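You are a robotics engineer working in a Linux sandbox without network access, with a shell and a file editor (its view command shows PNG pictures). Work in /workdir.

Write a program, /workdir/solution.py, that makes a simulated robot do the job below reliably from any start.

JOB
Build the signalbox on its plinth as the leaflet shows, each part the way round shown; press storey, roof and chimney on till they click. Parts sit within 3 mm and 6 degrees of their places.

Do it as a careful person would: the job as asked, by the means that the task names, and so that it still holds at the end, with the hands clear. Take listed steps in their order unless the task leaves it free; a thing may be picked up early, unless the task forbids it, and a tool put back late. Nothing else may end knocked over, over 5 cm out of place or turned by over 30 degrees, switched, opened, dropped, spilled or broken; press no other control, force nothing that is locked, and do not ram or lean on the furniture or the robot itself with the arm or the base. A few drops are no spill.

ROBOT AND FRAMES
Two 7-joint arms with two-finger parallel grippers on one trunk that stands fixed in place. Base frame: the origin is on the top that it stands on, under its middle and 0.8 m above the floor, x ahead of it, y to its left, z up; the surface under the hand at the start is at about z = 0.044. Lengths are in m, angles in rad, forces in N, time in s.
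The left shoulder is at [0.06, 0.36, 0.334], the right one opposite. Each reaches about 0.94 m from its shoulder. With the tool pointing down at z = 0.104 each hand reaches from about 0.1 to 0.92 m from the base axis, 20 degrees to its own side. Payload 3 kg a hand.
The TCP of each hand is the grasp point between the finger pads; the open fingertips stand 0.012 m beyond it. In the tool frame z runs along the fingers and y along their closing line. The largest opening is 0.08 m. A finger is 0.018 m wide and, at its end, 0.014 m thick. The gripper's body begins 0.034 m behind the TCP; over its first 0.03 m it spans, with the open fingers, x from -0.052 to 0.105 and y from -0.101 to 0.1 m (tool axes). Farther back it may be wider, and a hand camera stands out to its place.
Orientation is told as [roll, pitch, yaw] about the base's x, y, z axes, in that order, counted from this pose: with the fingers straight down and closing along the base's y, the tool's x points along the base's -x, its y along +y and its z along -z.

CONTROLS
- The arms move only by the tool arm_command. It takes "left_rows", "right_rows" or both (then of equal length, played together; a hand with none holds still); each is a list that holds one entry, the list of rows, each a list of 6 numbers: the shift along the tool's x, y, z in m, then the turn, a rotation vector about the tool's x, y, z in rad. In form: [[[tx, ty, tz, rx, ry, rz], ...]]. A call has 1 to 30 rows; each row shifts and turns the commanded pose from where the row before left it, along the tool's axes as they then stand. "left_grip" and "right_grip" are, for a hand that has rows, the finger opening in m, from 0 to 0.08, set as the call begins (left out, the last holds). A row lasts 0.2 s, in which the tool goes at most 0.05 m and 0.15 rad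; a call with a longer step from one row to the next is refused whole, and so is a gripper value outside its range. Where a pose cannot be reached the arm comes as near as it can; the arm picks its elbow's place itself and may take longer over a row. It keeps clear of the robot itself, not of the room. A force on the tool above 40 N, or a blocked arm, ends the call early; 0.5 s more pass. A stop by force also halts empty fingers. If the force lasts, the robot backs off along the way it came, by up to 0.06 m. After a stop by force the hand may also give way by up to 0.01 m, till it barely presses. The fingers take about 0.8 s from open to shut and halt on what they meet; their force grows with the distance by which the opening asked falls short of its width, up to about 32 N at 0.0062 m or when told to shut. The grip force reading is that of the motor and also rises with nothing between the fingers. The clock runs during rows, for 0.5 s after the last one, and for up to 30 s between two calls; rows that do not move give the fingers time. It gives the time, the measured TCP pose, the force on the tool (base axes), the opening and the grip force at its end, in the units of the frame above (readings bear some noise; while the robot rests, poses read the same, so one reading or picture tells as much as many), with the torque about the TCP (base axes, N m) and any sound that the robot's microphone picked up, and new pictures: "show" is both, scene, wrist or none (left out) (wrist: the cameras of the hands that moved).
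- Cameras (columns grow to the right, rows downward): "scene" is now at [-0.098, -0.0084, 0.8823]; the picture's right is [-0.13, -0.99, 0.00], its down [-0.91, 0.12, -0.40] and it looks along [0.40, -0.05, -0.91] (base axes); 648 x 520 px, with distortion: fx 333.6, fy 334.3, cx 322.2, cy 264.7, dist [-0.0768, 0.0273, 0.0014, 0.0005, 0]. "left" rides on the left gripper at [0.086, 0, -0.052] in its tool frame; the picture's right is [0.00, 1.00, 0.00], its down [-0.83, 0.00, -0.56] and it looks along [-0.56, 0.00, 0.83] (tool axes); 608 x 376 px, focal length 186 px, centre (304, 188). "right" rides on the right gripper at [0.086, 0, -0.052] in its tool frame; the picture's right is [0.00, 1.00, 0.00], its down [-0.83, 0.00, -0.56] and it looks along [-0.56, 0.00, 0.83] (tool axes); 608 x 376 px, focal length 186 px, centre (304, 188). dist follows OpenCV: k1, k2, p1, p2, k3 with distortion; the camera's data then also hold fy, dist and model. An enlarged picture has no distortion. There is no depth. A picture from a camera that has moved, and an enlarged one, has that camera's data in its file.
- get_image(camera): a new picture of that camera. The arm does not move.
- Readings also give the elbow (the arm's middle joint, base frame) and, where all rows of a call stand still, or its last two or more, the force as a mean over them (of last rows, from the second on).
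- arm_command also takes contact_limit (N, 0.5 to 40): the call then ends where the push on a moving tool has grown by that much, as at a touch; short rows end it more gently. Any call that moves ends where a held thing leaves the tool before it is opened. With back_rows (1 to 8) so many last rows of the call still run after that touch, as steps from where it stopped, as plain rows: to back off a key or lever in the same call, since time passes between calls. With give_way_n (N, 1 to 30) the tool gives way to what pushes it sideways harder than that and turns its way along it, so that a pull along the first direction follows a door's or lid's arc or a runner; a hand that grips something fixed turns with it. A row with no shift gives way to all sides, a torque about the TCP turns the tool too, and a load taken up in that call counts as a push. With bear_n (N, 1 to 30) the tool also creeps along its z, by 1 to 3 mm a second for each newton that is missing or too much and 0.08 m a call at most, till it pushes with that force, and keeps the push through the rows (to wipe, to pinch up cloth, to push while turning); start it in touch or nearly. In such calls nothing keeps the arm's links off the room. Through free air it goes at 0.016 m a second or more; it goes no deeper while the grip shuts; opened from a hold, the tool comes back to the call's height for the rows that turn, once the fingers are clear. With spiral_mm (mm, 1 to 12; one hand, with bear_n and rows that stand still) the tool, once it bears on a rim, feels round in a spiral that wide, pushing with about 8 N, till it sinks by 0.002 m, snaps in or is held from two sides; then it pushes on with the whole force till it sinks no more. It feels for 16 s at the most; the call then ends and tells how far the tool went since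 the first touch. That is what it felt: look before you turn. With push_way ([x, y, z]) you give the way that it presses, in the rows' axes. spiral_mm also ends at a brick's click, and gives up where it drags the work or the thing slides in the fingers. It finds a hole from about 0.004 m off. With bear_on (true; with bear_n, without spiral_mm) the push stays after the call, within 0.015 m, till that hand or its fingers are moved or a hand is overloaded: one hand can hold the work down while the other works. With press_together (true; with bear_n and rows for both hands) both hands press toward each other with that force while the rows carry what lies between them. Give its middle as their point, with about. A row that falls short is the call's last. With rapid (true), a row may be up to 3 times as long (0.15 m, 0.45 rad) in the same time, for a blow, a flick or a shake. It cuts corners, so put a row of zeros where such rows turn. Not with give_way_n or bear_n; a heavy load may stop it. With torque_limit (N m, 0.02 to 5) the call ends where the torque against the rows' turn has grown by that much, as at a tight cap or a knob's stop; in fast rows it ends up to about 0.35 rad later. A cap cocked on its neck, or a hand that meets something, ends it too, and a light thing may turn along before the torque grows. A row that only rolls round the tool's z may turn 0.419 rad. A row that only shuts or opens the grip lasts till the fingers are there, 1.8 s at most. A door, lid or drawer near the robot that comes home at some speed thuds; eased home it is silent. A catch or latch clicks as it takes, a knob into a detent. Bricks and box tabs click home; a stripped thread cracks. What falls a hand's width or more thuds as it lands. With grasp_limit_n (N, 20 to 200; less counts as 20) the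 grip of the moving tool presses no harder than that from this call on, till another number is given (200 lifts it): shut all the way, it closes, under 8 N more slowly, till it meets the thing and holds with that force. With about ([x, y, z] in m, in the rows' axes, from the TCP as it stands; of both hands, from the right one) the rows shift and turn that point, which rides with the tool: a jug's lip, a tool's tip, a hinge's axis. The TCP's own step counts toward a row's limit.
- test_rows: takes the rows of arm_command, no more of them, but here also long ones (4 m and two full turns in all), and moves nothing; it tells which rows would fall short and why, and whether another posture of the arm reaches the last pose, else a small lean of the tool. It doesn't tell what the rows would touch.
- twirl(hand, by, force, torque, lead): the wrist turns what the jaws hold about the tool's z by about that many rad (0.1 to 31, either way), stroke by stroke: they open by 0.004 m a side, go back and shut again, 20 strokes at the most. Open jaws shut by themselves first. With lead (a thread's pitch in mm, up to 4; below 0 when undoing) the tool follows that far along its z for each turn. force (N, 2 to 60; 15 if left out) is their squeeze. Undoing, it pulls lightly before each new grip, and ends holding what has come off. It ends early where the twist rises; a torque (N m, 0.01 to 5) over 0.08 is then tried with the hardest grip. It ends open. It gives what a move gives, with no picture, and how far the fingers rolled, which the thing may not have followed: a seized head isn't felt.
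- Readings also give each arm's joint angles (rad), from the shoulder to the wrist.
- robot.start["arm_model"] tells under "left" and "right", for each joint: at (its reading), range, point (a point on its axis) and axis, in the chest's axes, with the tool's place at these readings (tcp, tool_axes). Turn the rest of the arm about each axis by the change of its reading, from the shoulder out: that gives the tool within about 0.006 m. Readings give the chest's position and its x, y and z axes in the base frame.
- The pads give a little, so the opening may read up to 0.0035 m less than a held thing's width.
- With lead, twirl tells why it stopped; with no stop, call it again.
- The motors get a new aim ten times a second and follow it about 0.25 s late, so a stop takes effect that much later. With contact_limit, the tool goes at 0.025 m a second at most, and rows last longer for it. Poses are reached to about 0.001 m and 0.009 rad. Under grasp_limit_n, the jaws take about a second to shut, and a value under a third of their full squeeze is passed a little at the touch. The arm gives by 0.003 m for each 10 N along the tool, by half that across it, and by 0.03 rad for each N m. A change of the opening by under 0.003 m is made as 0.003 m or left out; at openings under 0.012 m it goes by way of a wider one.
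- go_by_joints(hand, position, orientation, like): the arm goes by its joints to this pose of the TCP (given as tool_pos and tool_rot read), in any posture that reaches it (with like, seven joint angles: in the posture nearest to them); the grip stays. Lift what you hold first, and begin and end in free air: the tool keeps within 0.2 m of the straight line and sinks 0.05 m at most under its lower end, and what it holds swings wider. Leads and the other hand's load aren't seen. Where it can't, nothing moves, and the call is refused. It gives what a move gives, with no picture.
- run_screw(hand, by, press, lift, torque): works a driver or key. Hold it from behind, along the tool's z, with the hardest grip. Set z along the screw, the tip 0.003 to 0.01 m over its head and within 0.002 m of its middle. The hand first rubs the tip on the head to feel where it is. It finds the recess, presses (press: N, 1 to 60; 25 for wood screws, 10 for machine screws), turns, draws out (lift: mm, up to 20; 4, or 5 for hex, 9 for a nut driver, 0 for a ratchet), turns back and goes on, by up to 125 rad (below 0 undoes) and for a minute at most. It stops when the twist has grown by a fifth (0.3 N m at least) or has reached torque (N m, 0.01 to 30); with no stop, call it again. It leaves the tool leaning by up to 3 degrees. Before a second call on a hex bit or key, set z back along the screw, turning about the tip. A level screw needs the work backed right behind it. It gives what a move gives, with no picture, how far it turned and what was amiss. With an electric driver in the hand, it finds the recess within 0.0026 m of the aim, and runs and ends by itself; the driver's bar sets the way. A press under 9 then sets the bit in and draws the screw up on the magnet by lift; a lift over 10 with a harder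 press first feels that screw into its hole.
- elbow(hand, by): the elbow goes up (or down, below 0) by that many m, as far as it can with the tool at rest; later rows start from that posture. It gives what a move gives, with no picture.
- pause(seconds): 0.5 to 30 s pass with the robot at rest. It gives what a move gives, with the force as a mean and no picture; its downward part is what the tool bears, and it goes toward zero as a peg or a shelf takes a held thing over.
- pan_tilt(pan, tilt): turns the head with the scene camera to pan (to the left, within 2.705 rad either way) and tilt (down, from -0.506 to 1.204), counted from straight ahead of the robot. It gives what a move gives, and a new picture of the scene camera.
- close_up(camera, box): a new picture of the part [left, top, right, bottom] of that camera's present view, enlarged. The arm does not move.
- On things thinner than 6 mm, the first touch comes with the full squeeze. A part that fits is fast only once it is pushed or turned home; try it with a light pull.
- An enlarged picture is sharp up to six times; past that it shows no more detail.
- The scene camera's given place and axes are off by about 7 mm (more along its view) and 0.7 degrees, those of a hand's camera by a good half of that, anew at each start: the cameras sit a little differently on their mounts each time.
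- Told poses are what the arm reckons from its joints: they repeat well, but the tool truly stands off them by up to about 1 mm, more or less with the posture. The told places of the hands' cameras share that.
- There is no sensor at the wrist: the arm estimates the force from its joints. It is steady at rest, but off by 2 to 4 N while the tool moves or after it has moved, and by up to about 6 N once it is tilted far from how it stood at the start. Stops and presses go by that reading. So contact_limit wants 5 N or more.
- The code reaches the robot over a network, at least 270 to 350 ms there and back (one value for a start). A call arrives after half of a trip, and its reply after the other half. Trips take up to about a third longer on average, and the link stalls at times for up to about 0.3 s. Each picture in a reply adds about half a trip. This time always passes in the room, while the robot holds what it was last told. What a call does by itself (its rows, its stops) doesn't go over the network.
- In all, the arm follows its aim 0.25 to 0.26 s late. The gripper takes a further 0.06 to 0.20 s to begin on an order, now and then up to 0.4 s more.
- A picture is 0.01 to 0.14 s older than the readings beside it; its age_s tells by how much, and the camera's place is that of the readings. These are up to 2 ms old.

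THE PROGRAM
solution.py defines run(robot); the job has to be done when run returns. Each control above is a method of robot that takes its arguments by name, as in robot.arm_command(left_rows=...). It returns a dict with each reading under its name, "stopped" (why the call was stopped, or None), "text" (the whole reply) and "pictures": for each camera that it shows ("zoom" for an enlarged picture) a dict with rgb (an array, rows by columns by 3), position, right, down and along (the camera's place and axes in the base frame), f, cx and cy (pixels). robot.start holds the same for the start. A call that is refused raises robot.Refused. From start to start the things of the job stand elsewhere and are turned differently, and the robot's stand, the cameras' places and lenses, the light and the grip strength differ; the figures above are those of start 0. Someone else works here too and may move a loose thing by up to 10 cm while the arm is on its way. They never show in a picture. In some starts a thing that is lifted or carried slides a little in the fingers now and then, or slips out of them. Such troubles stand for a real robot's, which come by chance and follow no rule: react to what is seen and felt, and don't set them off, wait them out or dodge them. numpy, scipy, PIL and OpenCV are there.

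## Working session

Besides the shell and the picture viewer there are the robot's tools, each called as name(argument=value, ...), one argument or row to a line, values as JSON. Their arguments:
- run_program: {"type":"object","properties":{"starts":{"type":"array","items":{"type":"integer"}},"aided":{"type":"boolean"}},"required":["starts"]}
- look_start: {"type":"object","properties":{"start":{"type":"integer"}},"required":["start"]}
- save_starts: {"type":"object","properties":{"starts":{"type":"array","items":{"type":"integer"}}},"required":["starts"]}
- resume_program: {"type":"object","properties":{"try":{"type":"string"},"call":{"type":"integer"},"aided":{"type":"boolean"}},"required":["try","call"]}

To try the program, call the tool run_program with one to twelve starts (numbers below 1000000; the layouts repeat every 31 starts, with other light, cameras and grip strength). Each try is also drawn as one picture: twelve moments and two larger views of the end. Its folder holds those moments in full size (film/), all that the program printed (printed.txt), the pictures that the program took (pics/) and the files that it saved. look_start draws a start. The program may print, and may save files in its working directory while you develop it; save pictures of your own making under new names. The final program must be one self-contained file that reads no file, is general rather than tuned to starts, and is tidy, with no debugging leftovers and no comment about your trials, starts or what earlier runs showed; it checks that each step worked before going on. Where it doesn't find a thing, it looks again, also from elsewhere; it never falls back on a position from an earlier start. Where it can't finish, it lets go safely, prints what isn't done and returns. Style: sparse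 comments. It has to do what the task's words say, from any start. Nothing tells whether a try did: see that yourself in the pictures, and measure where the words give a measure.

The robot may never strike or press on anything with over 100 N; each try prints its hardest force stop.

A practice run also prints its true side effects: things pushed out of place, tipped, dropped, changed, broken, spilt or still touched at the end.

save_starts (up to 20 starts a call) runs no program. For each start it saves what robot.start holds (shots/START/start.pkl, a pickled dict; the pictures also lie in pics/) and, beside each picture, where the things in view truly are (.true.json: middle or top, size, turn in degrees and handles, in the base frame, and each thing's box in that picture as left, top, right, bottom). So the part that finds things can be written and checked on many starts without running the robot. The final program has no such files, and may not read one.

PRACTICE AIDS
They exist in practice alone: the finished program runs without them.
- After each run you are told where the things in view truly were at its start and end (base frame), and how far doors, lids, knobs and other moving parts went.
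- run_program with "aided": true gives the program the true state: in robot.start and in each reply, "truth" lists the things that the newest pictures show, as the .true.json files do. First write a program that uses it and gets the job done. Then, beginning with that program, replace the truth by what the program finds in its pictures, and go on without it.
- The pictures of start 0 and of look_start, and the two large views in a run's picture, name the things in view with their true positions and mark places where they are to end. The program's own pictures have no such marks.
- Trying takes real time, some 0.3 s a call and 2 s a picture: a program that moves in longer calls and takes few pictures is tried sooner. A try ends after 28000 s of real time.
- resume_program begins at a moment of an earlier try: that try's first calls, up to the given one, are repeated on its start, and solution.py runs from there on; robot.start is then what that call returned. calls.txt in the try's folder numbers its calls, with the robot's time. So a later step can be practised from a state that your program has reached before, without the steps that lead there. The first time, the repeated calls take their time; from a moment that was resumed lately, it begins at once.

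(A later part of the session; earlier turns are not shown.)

```bash
cd /workdir && wc -l src/*.py && cat src/f_bench.py
```

```text
   201 src/a_geom.py
   198 src/b_arm.py
   351 src/c_vision.py
   333 src/d_motion.py
   186 src/e_parts.py
   331 src/f_bench.py
   129 src/g_grasp.py
   271 src/h_plan.py
   414 src/i_build.py
  2414 total


# ---------------------------------------------------------------- the bench, and looking at it

UNEXPLORED = np.array([solid((-100, 1200), (-900, 900), (-100, 120)), solid((360, 1200), (-900, 900), (0, 290)),
                       solid((550, 700), (-900, 900), (0, 1200), rot_z(53.3 * DEG)), *ROBOT_BOXES])
GROUND = np.array([solid((-900, 900), (-700, 900), (-100, -24)), solid((-251, 549), (-222, 98), (-100, -10))])
FURNISHING = np.array([
    solid((122, 550), (0, 30), (0, 306), shift(0, -0.090, -0.005) @ rot_x(-30 * DEG)),
    solid((122, 550), (-60, 110), (-10, 40)), solid((122, 550), (-25, 110), (40, 100)), solid((122, 550), (10, 110), (100, 255)),
    solid((45, 900), (112, 215), (-24, 80)), solid((60, 900), (215, 600), (-24, 150)), solid((380, 650), (130, 330), (-24, 300)),
    solid((-165, 100), (112, 215), (-24, -18)), solid((-162, -102), (131, 195), (-24, 20)),
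    solid((-900, 900), (280, 400), (-24, 1200), rot_z(53.3 * DEG)), solid((440, 460), (-182, -162), (-10, 0)),
    *[solid((-162, 100), ys, (-24, -10)) for ys in ((134, 139), (185, 190))],
    *[solid(xs, ys, (-10, -4)) for xs in ((-79, -53), (77, 103)) for ys in ((-54, -28), (28, 54))]])
PATCHES = [('left', 0.42, 0.25), ('left', 0.23, 0.25), ('left', 0.24, -0.02), ('right', 0.24, -0.1), ('right', 0.22, -0.33)]
FAR_PATCHES = [('left', 0.55, 0.12), ('left', 0.28, 0.45), ('left', 0.08, 0.12), ('right', 0.08, -0.15), ('right', 0.25, -0.52)]
PLAINEST_LAST = ['window wall', 'door wall', 'long blind wall', 'short blind wall', 'roof', 'storey', 'floor',
                 'stairs', 'chimney', 'heater', 'lever frame']


def lattice(xs, ys, step):
    x, y = np.meshgrid(np.arange(*xs, step), np.arange(*ys, step))
    return np.c_[x.ravel(), y.ravel(), np.zeros(x.size)]


def disc(middle, radius, step):
    points = lattice((-radius, radius), (-radius, radius), step)
    return points[np.linalg.norm(points, axis=1) < radius] + (middle[0], middle[1], 0)


WORKSPACE = lattice((0.08, 0.53), (-0.52, 0.46), 0.007)
TABLE = lattice((0, 0.75), (-0.6, 0.6), 0.007)


def in_sight(eyes, points, boxes):
    """For each eye, which of the points no box hides."""
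    c, R, h = split(boxes)
    start = np.einsum('ebi,bij->ebj', eyes[:, None] - c, R)[:, None].astype(np.float32)
    rate = np.einsum('pbi,bij->pbj', points[:, None] - c, R).astype(np.float32) - start + np.float32(1e-9)
    middle, spread = -start / rate, h.astype(np.float32) / np.abs(rate)
    enter, leave = (middle - spread).max(-1), (middle + spread).min(-1)
    return ~((enter < leave) & (leave > 0) & (enter < 0.99)).any(2)


def insight(part, eyes, boxes, count=80):
    """How firmly a picture from each eye would fix the part's pose."""
    shape, T = part.shape, part.pose
    points, runs = apply(T, shape.points[:count]), shape.runs[:count] @ T[:3, :3].T
    outlook = ((apply(inv(T), eyes) - shape.centre) @ OUTLOOKS.T).argmax(1)
    rays = points - eyes[:, None]
    pull = np.cross(rays, runs) / (rays ** 2).sum(2, keepdims=True)
    pull *= (shape.edge_shows[outlook, :count] & in_sight(eyes, points, boxes))[..., None]
    J = np.concatenate([pull, np.cross(points - part.middle(), pull) / shape.radius], 2)
    return J.transpose(0, 2, 1) @ J


def outline_of(target):
    return target.outline() if isinstance(target, Part) else target


def sight_worth(target, eyes, boxes, earlier):
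    """What a picture of a part, or of some points, from each eye would add to those from the earlier eyes."""
    if isinstance(target, Part):
        firmness = insight(target, np.vstack([eyes] + earlier), boxes)
        return np.linalg.det(4 * np.eye(6) + firmness[len(eyes):].sum(0) + firmness[:len(eyes)]) ** 0.5
    ways = unit(np.vstack([eyes] + earlier) - target.mean(0))
    aside = np.linalg.norm(np.cross(ways[:len(eyes), None], ways[len(eyes):]), axis=2).min(1, initial=1)
    return in_sight(eyes, target[::1 + len(target) // 40], boxes).mean(1) ** 2 * (0.15 + aside)


class Bench(Rig):
    def __init__(self, robot):
        super().__init__(robot)
        self.plinth, self.parts = plinth_part(), kit_parts()
        self.named = {part.name: part for part in self.parts + [self.plinth]}
        self.racks, self.sightings, self.plinth_views, self.posts = NOTHING, [], [], []

    def ground(self):
        return carried(self.plinth.pose, GROUND)

    def things(self, *left_out):
        """Boxes for all that stands on the ground."""
        if self.plinth.pose is None:
            return ROBOT_BOXES
        names = [part.name for part in left_out if part]
        known = [part.boxes() for name, part in self.named.items() if part.pose is not None and name not in names]
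        return np.vstack([carried(self.plinth.pose, FURNISHING), ROBOT_BOXES, self.racks] + known)

    def scene(self, *left_out):
        return UNEXPLORED if self.plinth.pose is None else np.vstack([self.ground(), self.things(*left_out)])

    def go(self, arm, q):
        arm.travel(q, self.scene(arm.holds))

    def park(self, arm):
        if np.abs(arm.q - PARKED).max() > 0.3:
            try:
                self.go(arm, PARKED)
            except NoWay:
                self.go(arm.other, PARKED)
                self.go(arm, PARKED)

    def snap(self, arm, points, margin=0.01):
        """An enlarged picture of the points from where the arm stands."""
        local = apply(inv(arm.eye()), points)
        depth = np.maximum(local[:, 2:], 0.03)
        uv, border = local[:, :2] / depth * FOCAL + FRAME / 2, margin / depth * FOCAL
        low, high = np.clip((uv - border).min(0), 0, FRAME), np.clip((uv + border).max(0), 0, FRAME)
        half = FRAME / 2 * np.clip(((high - low) / FRAME).max(), 1 / 6, 1)
        middle = np.clip((low + high) / 2, half, FRAME - half)
        box = np.round(np.r_[middle - half, middle + half]).astype(int).tolist()
        picture = self.call('close_up', camera=arm.name, box=box)['pictures']['zoom']
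        return View(picture, arm, np.vstack([arm.bulk(), arm.other.bulk(), ROBOT_BOXES]))

    def move_to_see(self, arm, target, distances, slants, blockers, earlier):
        """Bring the camera to the sight of the target that adds most to those from the earlier camera poses, if there is one."""
        points, scene = outline_of(target), self.scene(arm.holds)
        aims = [rot_z(azimuth) @ rot_y(np.pi - slant * DEG) @ shift(z=-distance)
                for distance in np.atleast_1d(distances) for slant in slants for azimuth in np.arange(12) * np.pi / 6]
        aims = shift(*(points.min(0) + points.max(0)) / 2) @ np.array(aims)
        worth = sight_worth(target, aims[:, :3, 3], np.vstack([blockers, arm.other.bulk()]), [eye[:3, 3] for eye in earlier])
        holds = np.array([rot_z(roll * DEG) @ rot_x(-0.25) @ inv(CAMERA) for roll in (90, 30, 150, -90)])
        goals, worth = (aims[:, None] @ holds).reshape(-1, 4, 4), np.repeat(worth, len(holds))
        free = separation(carried(goals, arm.outline()), arm.surroundings(scene)) > 0.025
        free &= worth > 0.15 * (worth * free).max()
        q, ease = arm.reach(goals[free], scene)
        merit = np.clip(ease - 0.03, 0, 0.6) * worth[free] * arm.nearness(q) ** 0.5
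        for eye in earlier:
            merit *= 1 + 0.15 * np.linalg.norm(goals[free, :3, 1] - eye[:3, 0], axis=1)
        for k in np.argsort(-merit)[:min(4, np.count_nonzero(merit))]:
            with contextlib.suppress(NoWay):
                self.go(arm, q[k])
                return True
        return False

    def look(self, arm, target, distances, slants, count, blockers, earlier=(), margin=0.01):
        views = []
        while len(views) < count and self.move_to_see(arm, target, distances, slants, blockers, [view.camera for view in [*earlier, *views]]):
            views.append(self.snap(arm, outline_of(target), margin))
        return views

    def look_at(self, target, *how, **more):
        """The same, with the nearer arm if it can."""
        for arm in self.arms if outline_of(target)[:, 1].mean() > -0.04 else self.arms[::-1]:
            if arm.holds is None:
                self.park(arm.other)
                views = self.look(arm, target, *how, **more)
                if views:
                    return views
        return []

    def places(self, points, scene):
        """Poses at the points on which a loose part can rest: level, or sloping over the board's edge."""
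        table, board = self.ground()
        low, high = table[2] + table[14], board[2] + board[14]
        points = np.c_[points[:, :2], np.full(len(points), high)]
        edge = board[None] + np.r_[np.zeros(14), 1]
        out = point_distance(points, edge)[:, 0]
        level = standing_at(points - np.outer(out > 0, UP) * (high - low))
        near = np.abs(out - 0.01) < 0.035
        fall = np.hstack([point_distance(points[near] + MM * axis, edge) - out[near, None] for axis in np.eye(3)[:2]])
        sloping = standing_at(points[near] - np.outer(np.clip(0.25 * out[near], -0.004, 0.012), UP))
        sloping[:, :3, :3] = Rotation.from_rotvec(0.25 * np.cross(UP, unit(np.c_[fall, 0 * out[near]]))).as_matrix()
        places = np.vstack([level, sloping])
        return places[point_distance(places[:, :3, 3] + (0, 0, 0.016), scene).min(1) > 0]

    def find_plinth(self):
        self.park(self.right)
        area, views = lattice((0.25, 0.56), (-0.1, 0.26), 0.007) + (0, 0, 0.014), []
        for _ in range(3):
            views += self.look(self.left, area, 0.45, (15, 30), 3, self.things(), views)
            self.left.white = white_of(views)
            for guess in sweep(self.plinth, UPRIGHT, standing_at(area), views, NOTHING, self.random, 3)[0]:
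                if self.calibrate(self.look(self.left, self.plinth.outline(guess), 0.36, (20, 35, 50), 4, self.things()), guess):
                    return
        raise Trouble('the plinth is not to be seen')

    def calibrate(self, views, T):
        """Learn from pictures of the plinth where it stands and how the cameras sit."""
        for tolerances in ([0.008] * 5 + [0.004] * 5 + [0.002] * 5, [0.003] * 3 + [0.0015] * 4):
            seen = Sighting(self.plinth, T, views, tolerances, self.random)
            seen.home, seen.hold = shift(*T[:2, 3], 0.024) @ rot_z(heading(T)), within((1e3, 1e3, 0.3), (0.03, 0.03, 100))
            reconcile([seen], self.arms)
            T = seen.pose
        self.note('calibrate', T, seen.shares, seen.trust)
        if len(views) < 3 or np.median(seen.shares * (seen.trust > 0.2)) < 0.65:
            return False
        self.plinth.pose, self.plinth_views, self.sightings = shift(*T[:3, 3]) @ rot_z(heading(T)), views, [seen]
        return True

    def scan(self, patches):
        views = []
        for name, *middle in patches:
            arm, points = getattr(self, name), self.places(disc(middle, 0.19, 0.03), self.scene(*self.parts))[:, :3, 3]
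            self.park(arm.other)
            views += self.look(arm, points + (0, 0, 0.02), 0.42, (5, 20, 32), 2, self.things(*self.parts)) if len(points) else []
        return views

    def guesses(self, part, rests, points, views, count=6):
        scene, things = self.scene(part), self.things(part)
        places = np.vstack([self.places(points, scene), self.perches(points, part)])
        return sweep(part, rests, places, [view.behind(things) for view in views], scene, self.random, count)

    def perches(self, points, part):
        """Poses at the points on top of the plinth and, for a part that was dropped, of the other parts."""
        below = [other.boxes() for other in self.named.values()
                 if other.pose is not None and other is not part and (part.dropped or other is self.plinth)]
        eye = np.array([0.3, 0, 20])
        depths = box_depths(eye, points - eye, np.vstack(below))
        return standing_at(eye + (points - eye)[depths < 1] * depths[depths < 1, None])

    def survey(self):
        self.find_plinth()
        views = self.scan(PATCHES)
        self.right.white = white_of([view for view in views if view.arm is self.right] or views)
        closer = self.look(self.right, self.plinth.outline(), 0.27, (20, 35, 50), 4, self.things(self.plinth))
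        self.calibrate(self.plinth_views + [view.behind(self.things(self.plinth)) for view in closer], self.plinth.pose)
        for part in map(self.named.get, PLAINEST_LAST):
            poses, scores = self.guesses(part, UPRIGHT + part.topples, WORKSPACE, views)
            part.pose = poses[0]
            self.note('survey', part, scores[:3])
        walls = [part for part in self.parts if 'wall' in part.name]
        self.racks = np.array([solid(np.multiply((-1, 1), wall.body[0, 12] / MM), (side * 2.5, side * 8), (0, 15), wall.pose)
                               for wall in walls for side in (1, -1)])

    def examine(self, part, guess):
        """Look closely where the part may lie, and tell whether it is there."""
        part.pose, things, views = guess, self.things(part), []
        for count in (2, 1):
            views += self.look_at(part, 0.25, (20, 35, 50), count, things, views, margin=0.025)
            if not views:
                break
            shown = [view.behind(things) for view in views]
            found = np.vstack([self.guesses(part, rests, disc(part.middle(), 0.022, 0.005), views, 4)[0]
                               for rests in [UPRIGHT + TOPPLED] + [LEANING] * part.dropped])
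            poses, scores = climb(part.shape, np.vstack([[guess], part.lookalikes(guess), found]), shown, [0.003] * 3 + [0.0015] * 3, self.random, 300)
            seen = max((Sighting(part, T, shown, [0.002] * 3 + [0.001] * 3, self.random)
                        for T in poses[distinct(part.shape, poses, scores, 4, 0.002)]), key=Sighting.merit)
            self.note('examine', part.name, seen.merit(), seen.shares, seen.scores)
            if seen.merit() > (0.5 if np.median(seen.shares) > 0.8 else 0.6) and len(views) > 1:
                self.settle(part, seen)
                self.sightings.append(seen)
                reconcile(self.sightings, self.arms)
                part.pose = seen.pose
                self.note('found', part, seen.trust)
                return True
            if seen.merit() < 0.48:
                break
        part.pose = None
        return False

    def settle(self, part, seen):
        """Where the part is seen to lie about level on the table or the board, take it to lie just so."""
        reconcile(self.sightings + [seen], self.arms)
        up = seen.pose[2, :3]
        lean = np.cross(seen.pose[:3, np.abs(up).argmax()] * np.sign(up[np.abs(up).argmax()]), UP)
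        level = nudge(seen.pose, np.r_[0, 0, 0, lean])
        for floor in self.ground():
            sink = part.outline(level)[:, 2].min() - floor[2] - floor[14]
            if np.linalg.norm(lean) < 2 * DEG and abs(sink) < 0.003:
                seen.home, seen.hold = raised(level, -sink), within((1e3, 1e3, 0.7), (0.3, 0.3, 100))

    def locate(self, part):
        """Find the part: where it was seen last, else around there, else anywhere in reach."""
        if part.pose is not None:
            guess = part.pose
            part.forget()
            if self.examine(part, guess):
                return
        around = disc(part.last_seen, 0.18, 0.007)
        for attempt in range(4):
            if attempt % 2:
                points, views = TABLE, self.scan(PATCHES + FAR_PATCHES)
            else:
                targets = np.vstack([self.places(around, self.scene(*self.parts))[:, :3, 3], part.last_seen])
                points, views = around, self.look_at(targets, 0.38 - 0.03 * attempt, (5, 20, 32), 3 + attempt, self.things(*self.parts))
            poses, scores = self.guesses(part, UPRIGHT + TOPPLED, points, views)
            if part.dropped or attempt > 1:
                leaning, their_scores = self.guesses(part, LEANING, points, views)
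                poses = np.vstack([poses, leaning])[np.argsort(-np.r_[scores, their_scores - 0.02])]
                scores = np.sort(np.r_[scores, their_scores - 0.02])[::-1]
            middles = poses[:, :3, :3] @ part.shape.centre + poses[:, :3, 3]
            fresh = [k for k in range(len(poses)) if (np.linalg.norm(middles[:k] - middles[k], axis=1) > 0.02).all()]
            self.note('search', part.name, middles[fresh], scores[fresh], poses[0])
            if any(self.examine(part, poses[k]) for k in fresh[:1 + (attempt + 1) // 2]):
                return
        raise Trouble('the %s is not to be found' % part.name)

    def neighbours(self, part):
        """The loose parts around this one, the nearest first."""
        loose = [other for other in self.parts if other is not part and other.pose is not None and not other.fitted]
        apart = {other: np.linalg.norm(other.middle() - part.middle()) for other in loose}
        return sorted((other for other in loose if apart[other] < 0.24), key=apart.get)

    def nearest_arm(self, part):
        return min(self.arms, key=lambda arm: np.linalg.norm(arm.tool[:3, 3] - part.middle()))

    def review(self, part):
        """Make sure that the loose parts around this one still lie where they were seen."""
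        others = self.neighbours(part)
        view = others and self.snap(self.nearest_arm(part), np.vstack([other.outline() for other in others]))
        for other in others:
            shown = view.behind(self.things(other))
            if shown.shows(apply(other.pose, other.shape.spots)).mean() > 0.7:
                seen = Sighting(other, other.pose, [shown], [0.003] * 2 + [0.0015] * 3, self.random)
                self.note('review', other.name, seen.merit())
                if seen.merit() < 0.4:
                    with contextlib.suppress(Trouble):
                        self.locate(other)

    def check_door(self, storey):
        """The storey's ends differ only in the door: look at one, and turn the pose round if need be."""
        patch = np.array([(57, y, z) for y in (7, 12, 18) for z in (5, 10, 16)]) * MM
        both, votes = np.vstack([patch, patch * (1, -1, 1)]), 0
        ends = {1: storey.pose, -1: storey.pose @ rot_z(np.pi)}
        for side in sorted(ends, key=lambda side: -apply(ends[side], patch[0])[2]) * 2:
            points = apply(ends[side], both)
            for view in self.look_at(points + 0.01 * ends[side][:3, 0], 0.25, (35, 50), 1, self.things(), margin=0.03):
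                eye = view.camera[:3, 3]
                if in_sight(eye[None], points, self.things()).mean() > 0.7 and unit(eye - points[0]) @ ends[side][:3, 0] > 0.2:
                    u, v = np.clip(view.project(points)[0], 0, view.size - 1).astype(int).T
                    door, boards = np.median(view.evidence(0)[8 + GREEN][v, u].reshape(2, -1), axis=1) / 127
                    votes += side * np.clip(3 * (door - boards - 0.5), -1, 1)
                    self.note('door', side, door, boards)
            if abs(votes) > 0.8:
                break
        storey.pose = ends[1 if votes >= 0 else -1]

    def note(self, *words):
        pass
```

```bash
cd /workdir && cat src/e_parts.py
```

```text
# ---------------------------------------------------------------- the kit (mm; x toward the stairs, y to the back)

def plinth_pieces():
    post = [block((49, 58), (23, 32), (0, 60), CREAM), block((46, 49), (28.4, 32), (0, 59.4), CREAM),
            block((46, 49.6), (20, 23.6), (0, 59.4), CREAM), block((54.4, 58), (20, 23), (0, 59.4), CREAM)]
    return ([block((-73, 97), (-48, 48), (-10, 0), CREAM)] + mirrored(post)
            + rim((59.6, 87.7), (-41, 31.2), (0, 4.5), 2.75, CREAM))


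def panel(xs, zs, layer, colour):
    return block(xs, (-2 - 0.02 * layer, 2 + 0.02 * layer), zs, colour)


def wall_pieces(half):
    return [block((-half, half), (-2, 2), (0, 59.9), BRICK), block((-half, half), (-2, 2), (59.9, 60), CREAM)]


def window_pieces():
    window = [panel((12.4, 31.6), (18.5, 43.5), 1, CREAM), panel((10.7, 33.3), (43.5, 47), 1, CREAM)]
    window += [panel(xs, zs, 2, BLACK) for xs in ((14.2, 21.2), (22.8, 29.8)) for zs in ((20, 31), (32.7, 43.3))]
    return wall_pieces(48.5) + mirrored(window, sy=(1,))


def door_pieces():
    return wall_pieces(22.5) + [panel((-10.8, 10.8), (1, 49.7), 1, CREAM), panel((-12.3, 12.3), (49.7, 53), 1, CREAM),
                                panel((-9.3, 9.3), (1, 49.7), 2, GREEN)]


def floor_pieces():
    angles = np.arange(17) * np.pi / 8
    ring = [(np.array([(-36 + r * np.cos(a), 11 + r * np.sin(a), z) for r in (7.3, 9.7) for a in pair for z in (9, 14)]), STEEL)
            for pair in zip(angles, angles[1:])]
    return ([block((-58, 58), (-32, 32), (5.1, 9), GREEN), block((-54.1, 54.1), (-26, 26), (8, 9.02), WOOD),
             block((-45.6, 45.6), (-23, 23), (0, 5.1), PLAIN)] + ring
            + mirrored([block((45.7, 52.6), (18.65, 25.5), (9, 13), GREEN)]) + rim((-25, 37), (-18, 0), (9, 17.9), 2.5, BLACK))


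def heater_pieces():
    return ([rod(0, 0, 6.4, (0, 22), BLACK), rod(0, 0, (6.4, 5), (22, 24.5), BLACK), rod(0, 0, 2, (24.5, 43.5), BLACK)]
            + [rod(0, 0, 6.55, (z - 0.5, z + 0.5), BUSY) for z in (6.5, 14.5, 21.5)])


def lever_pieces():
    pieces = [block((-28, 28), (-6, 6), (0, 18), BLACK)]
    for x in (-22.5, -13.5, -4.5, 4.5, 13.5, 22.5):
        pieces += [block((x - 1.7, x + 1.7), (-5.1, 5.1), (17, 18.3), BUSY), rod(x, 0, 1.1, (32.3, 38.3), STEEL),
                   block((x - 1, x + 1), (-1.3, 1.3), (18.3, 32.3), BUSY)]
    return pieces


def storey_pieces():
    def band(zs, colour):
        return rim((-56, 56), (-29, 29), zs, 3, colour)

    pieces = band((0, 21), CREAM) + band((21, 24), GREEN) + band((51, 56), GREEN)
    pieces += mirrored([block((51, 56), (26, 29), (24, 51), CREAM), block((53, 56), (24, 26), (24, 51), CREAM)])
    pieces += mirrored([block((x - 1, x + 1), (26, 29), (24, 51), CREAM) for x in (-36, -18, 0, 18, 36)], sx=(1,))
    pieces += mirrored([block((53, 56), (-1, 1), (24, 51), CREAM)], sy=(1,))
    return pieces + [block((55.5, 56.2), (2, 23), (0, 37.5), GREEN)]


def roof_pieces():
    def gable(half, lift, colour):
        profile = ((-35.6, 5), (35.6, 5), (35.6, 5.4 + lift), (-35.6, 5.4 + lift), (0, 22.4 + lift))
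        return np.array([(x, y, z) for x in (-half, half) for y, z in profile]), colour

    return [gable(62.9, 1, SLATE), gable(63, 0, PLAIN), block((-52, 52), (-25, 25), (0, 5), PLAIN)] + rim((-39, -21), (-9, 9), (18, 34), 4.3, STEEL)


def chimney_pieces():
    tip = np.array([(x * r, y * r, z) for x in (1, -1) for y in (1, -1) for r, z in ((2.9, 0), (4, 1.3), (4, 9))])
    return ([(tip, BRICK), block((-7, 7), (-7, 7), (9, 26.8), BRICK), block((-8, 8), (-8, 8), (26.8, 29.4), CREAM),
             rod(0, 0, (3.9, 3.1), (29.4, 38.7), BRICK), rod(0, 0, 3.7, (38.7, 39.7), BRICK)])


def stairs_pieces():
    pieces = [block((-11, 11), (-33, 33), (0, 6.5), GREEN)]
    for k in range(8):
        y, z = -27.7 + 5.19 * k, 13.6 + 7.2 * k
        back = 33 if k == 7 else y + 5.19
        pieces += [block((-11, 11), (y, back), (6.5, z - 0.8), GREEN), block((-11, 11), (y - 0.6, back), (z - 0.8, z), WOOD)]
    return pieces


STAIRS_SLIDE = 0.028
UPRIGHT = [np.eye(4)]
TOPPLED = [rot_x(np.pi / 2), rot_x(-np.pi / 2), rot_y(np.pi / 2), rot_y(-np.pi / 2), rot_x(np.pi)]
LEANING = [pose(turn=np.arccos(up[2]) * unit(np.cross(up, UP))) for up in sphere(60)]


class Part:
    """A part of the kit. Each face pair is: closing axis, its span, the spans of the other two axes, and a merit."""

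    def __init__(self, name, pieces, colour, turns, body, faces=(), seat=(0, 0, 0), yaw=0, depth=0, base='plinth', top=(0, 0, 0),
                 topples=()):
        self.name, self.colour, self.turns, self.faces, self.base = name, colour, turns, faces, base
        self.shape = Shape(pieces, 1.5 if np.ptp(np.vstack([v for v, _ in pieces]), axis=0).max() < 70 else 2.5)
        self.body = np.array([solid(*spans) for spans in body])
        self.seat, self.depth = shift(*np.multiply(seat, MM)) @ rot_z(yaw * DEG), depth * MM
        self.top, self.topples = np.multiply(top, MM), list(topples)
        self.set_down, self.pose, self.last_seen = self.seat, None, None
        self.misses, self.setbacks, self.stays, self.visited = [], [], [], []
        self.grasps, self.seat_value, self.best, self.stages, self.patience = None, None, 0, None, 0.6
        self.clicks, self.tries = name in ('storey', 'roof', 'chimney'), 0
        self.clicked = self.fitted = self.dropped = self.aside = False

    def at(self, T):
        twin = copy.copy(self)
        twin.pose = T
        return twin

    def forget(self):
        self.pose, self.last_seen = None, self.middle()

    def trust(self, kind, T):
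        """Less for a kind of target that has failed with the present hold, and least for the very same."""
        return np.prod([0.3 if np.abs(T - failed).max() < 0.3 else 0.7 for failed_kind, failed in self.setbacks if failed_kind == kind])

    def boxes(self):
        return carried(self.pose, self.body)

    def copies(self, T):
        """The poses in which the part looks the same as at T."""
        return T @ np.array([rot_z(k * 2 * np.pi / self.turns) for k in range(self.turns)])

    def lookalikes(self, T):
        """The poses that half turns about its middle make of T."""
        return T @ shift(*self.shape.centre) @ np.array([rot_x(np.pi), rot_y(np.pi), rot_z(np.pi)]) @ shift(*-self.shape.centre)

    def middle(self):
        return apply(self.pose, self.shape.centre)

    def mass_centre(self):
        return apply(self.pose, np.average(self.body[:, :3], 0, self.body[:, 12:].prod(1)))

    def bearing(self):
        """The heading of an axis that lies level."""
        x, y = self.pose[:2, np.abs(self.pose[2, :3]).argmin()]
        return np.arctan2(y, x)

    def outline(self, T=None):
        return apply(self.pose if T is None else T, self.shape.corners)


def plinth_part():
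    posts = [((46 * x, 58 * x), (20 * y, 32 * y), (0, 60)) for x in (1, -1) for y in (1, -1)]
    return Part('plinth', plinth_pieces(), CREAM, 1, posts + [((-73, 97), (-48, 48), (-10, 0)), ((59.6, 87.7), (-41, 31.2), (0, 4.5))])


def wall_part(name, pieces, half, seat, yaw):
    spans = ((-half, half), (-2, 2), (0, 60))
    return Part(name, pieces, BRICK, 2, [spans], [(1, spans, 1), (0, spans, 0.6), (2, spans, 0.3)], seat, yaw, 60, top=(0, 0, 60))


def kit_parts():
    slab, slot = ((-58, 58), (-32, 32), (5, 9)), ((-25, 37), (-18, 0), (9, 18))
    drum, frame = ((-6.4, 6.4), (-6.4, 6.4), (0, 22)), ((-28, 28), (-6, 6), (0, 18))
    storey, socket = ((-56, 56), (-29, 29), (0, 56)), ((-39, -21), (-9, 9), (20, 34))
    sides = [((-56, 56), ys, (0, 56)) for ys in ((26, 29), (-29, -26))]
    eaves, stack = ((-63, 63), (-35.6, 35.6), (5, 7)), ((-7.5, 7.5), (-7.5, 7.5), (9, 29.4))
    flue, landing = ((-3.5, 3.5), (-3.5, 3.5), (0, 39.7)), ((-11, 11), (8.6, 33), (0, 64))
    risers = [((-11, 11), (-28.3 + 5.19 * k, 33), (6.4 + 7.2 * k, 13.6 + 7.2 * k)) for k in (0, 4, 6)]
    steps = [((-11, 11), (y, 33), (0, z)) for y, z in ((-33, 6.5), (-28.3, 20.8), (-17.9, 35.2), (-7.5, 49.6), (2.8, 64))]
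    slopes = [((-63, 63), (-y, y), (5, z)) for y, z in ((27, 14.7), (18, 19.1), (9, 23.4))]
    parts = [
        wall_part('long blind wall', wall_pieces(48.5), 48.5, (0, 26, 0), 0),
        wall_part('short blind wall', wall_pieces(22.5), 22.5, (52, 0, 0), 90),
        wall_part('window wall', window_pieces(), 48.5, (0, -26, 0), 0),
        wall_part('door wall', door_pieces(), 22.5, (-52, 0, 0), 90),
        Part('floor', floor_pieces(), GREEN, 1, [slab, slot, ((-45.6, 45.6), (-23, 23), (0, 5)), ((-46, -26), (1, 21), (9, 14))],
             [(1, slot, 1), (1, slab, 1), (0, slot, 0.8)], (0, 0, 55), depth=5, top=(6, -9, 18)),
        Part('heater', heater_pieces(), BLACK, 16, [drum, ((-2, 2), (-2, 2), (22, 43.5))], [(1, ((-1, 1),) + drum[1:], 1), (2, ((-2, 2), (-2, 2), (0, 43.5)), 0.7)],
             (-36, 11, 64.6), depth=5, base='floor', top=(0, 0, 43.5)),
        Part('lever frame', lever_pieces(), BLACK, 2, [frame, ((-24, 24), (-1.3, 1.3), (18, 38.3))], [(1, frame, 1), (0, frame, 0.5), (0, frame[:2] + ((11, 18),), 0.7)],
             (6, -9, 64.8), depth=9, base='floor', top=(0, 0, 38.3), topples=TOPPLED[:1]),
        Part('storey', storey_pieces(), GREEN, 1, [storey], [(1, storey, 1)] + [(2, side, 0.7) for side in sides], (0, 0, 64), depth=4, base='floor', top=(0, 0, 56)),
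        Part('roof', roof_pieces(), SLATE, 1, [eaves, socket, ((-63, 63), (-35.6, 35.6), (5, 10.4)), ((-52, 52), (-25, 25), (0, 5))] + slopes,
             [(1, socket, 1), (1, eaves, 0.7), (0, socket, 0.7)], (0, 0, 115.7), depth=4.5, base='storey', top=(0, 0, 23.4)),
        Part('chimney', chimney_pieces(), BRICK, 4, [stack, flue], [(1, stack, 1), (2, flue, 0.7)],
             (-30, 0, 140.6), depth=9, base='roof', top=(0, 0, 39.7), topples=TOPPLED[:1]),
        Part('stairs', stairs_pieces(), GREEN, 1, steps, [(0, ((-11, 11), (-33, 33), (0, 64)), 1), (2, landing, 0.8)] + [(1, riser, 0.7) for riser in risers], (73.65, -4.9, 0), depth=4.5, top=(0, 20, 64), topples=TOPPLED[2:4]),
    ]
    parts[-1].set_down = parts[-1].seat @ shift(y=0.033 - STAIRS_SLIDE) @ rot_x(-np.arctan(0.0045 / (0.0664 - STAIRS_SLIDE))) @ shift(y=-0.033)
    return parts
```

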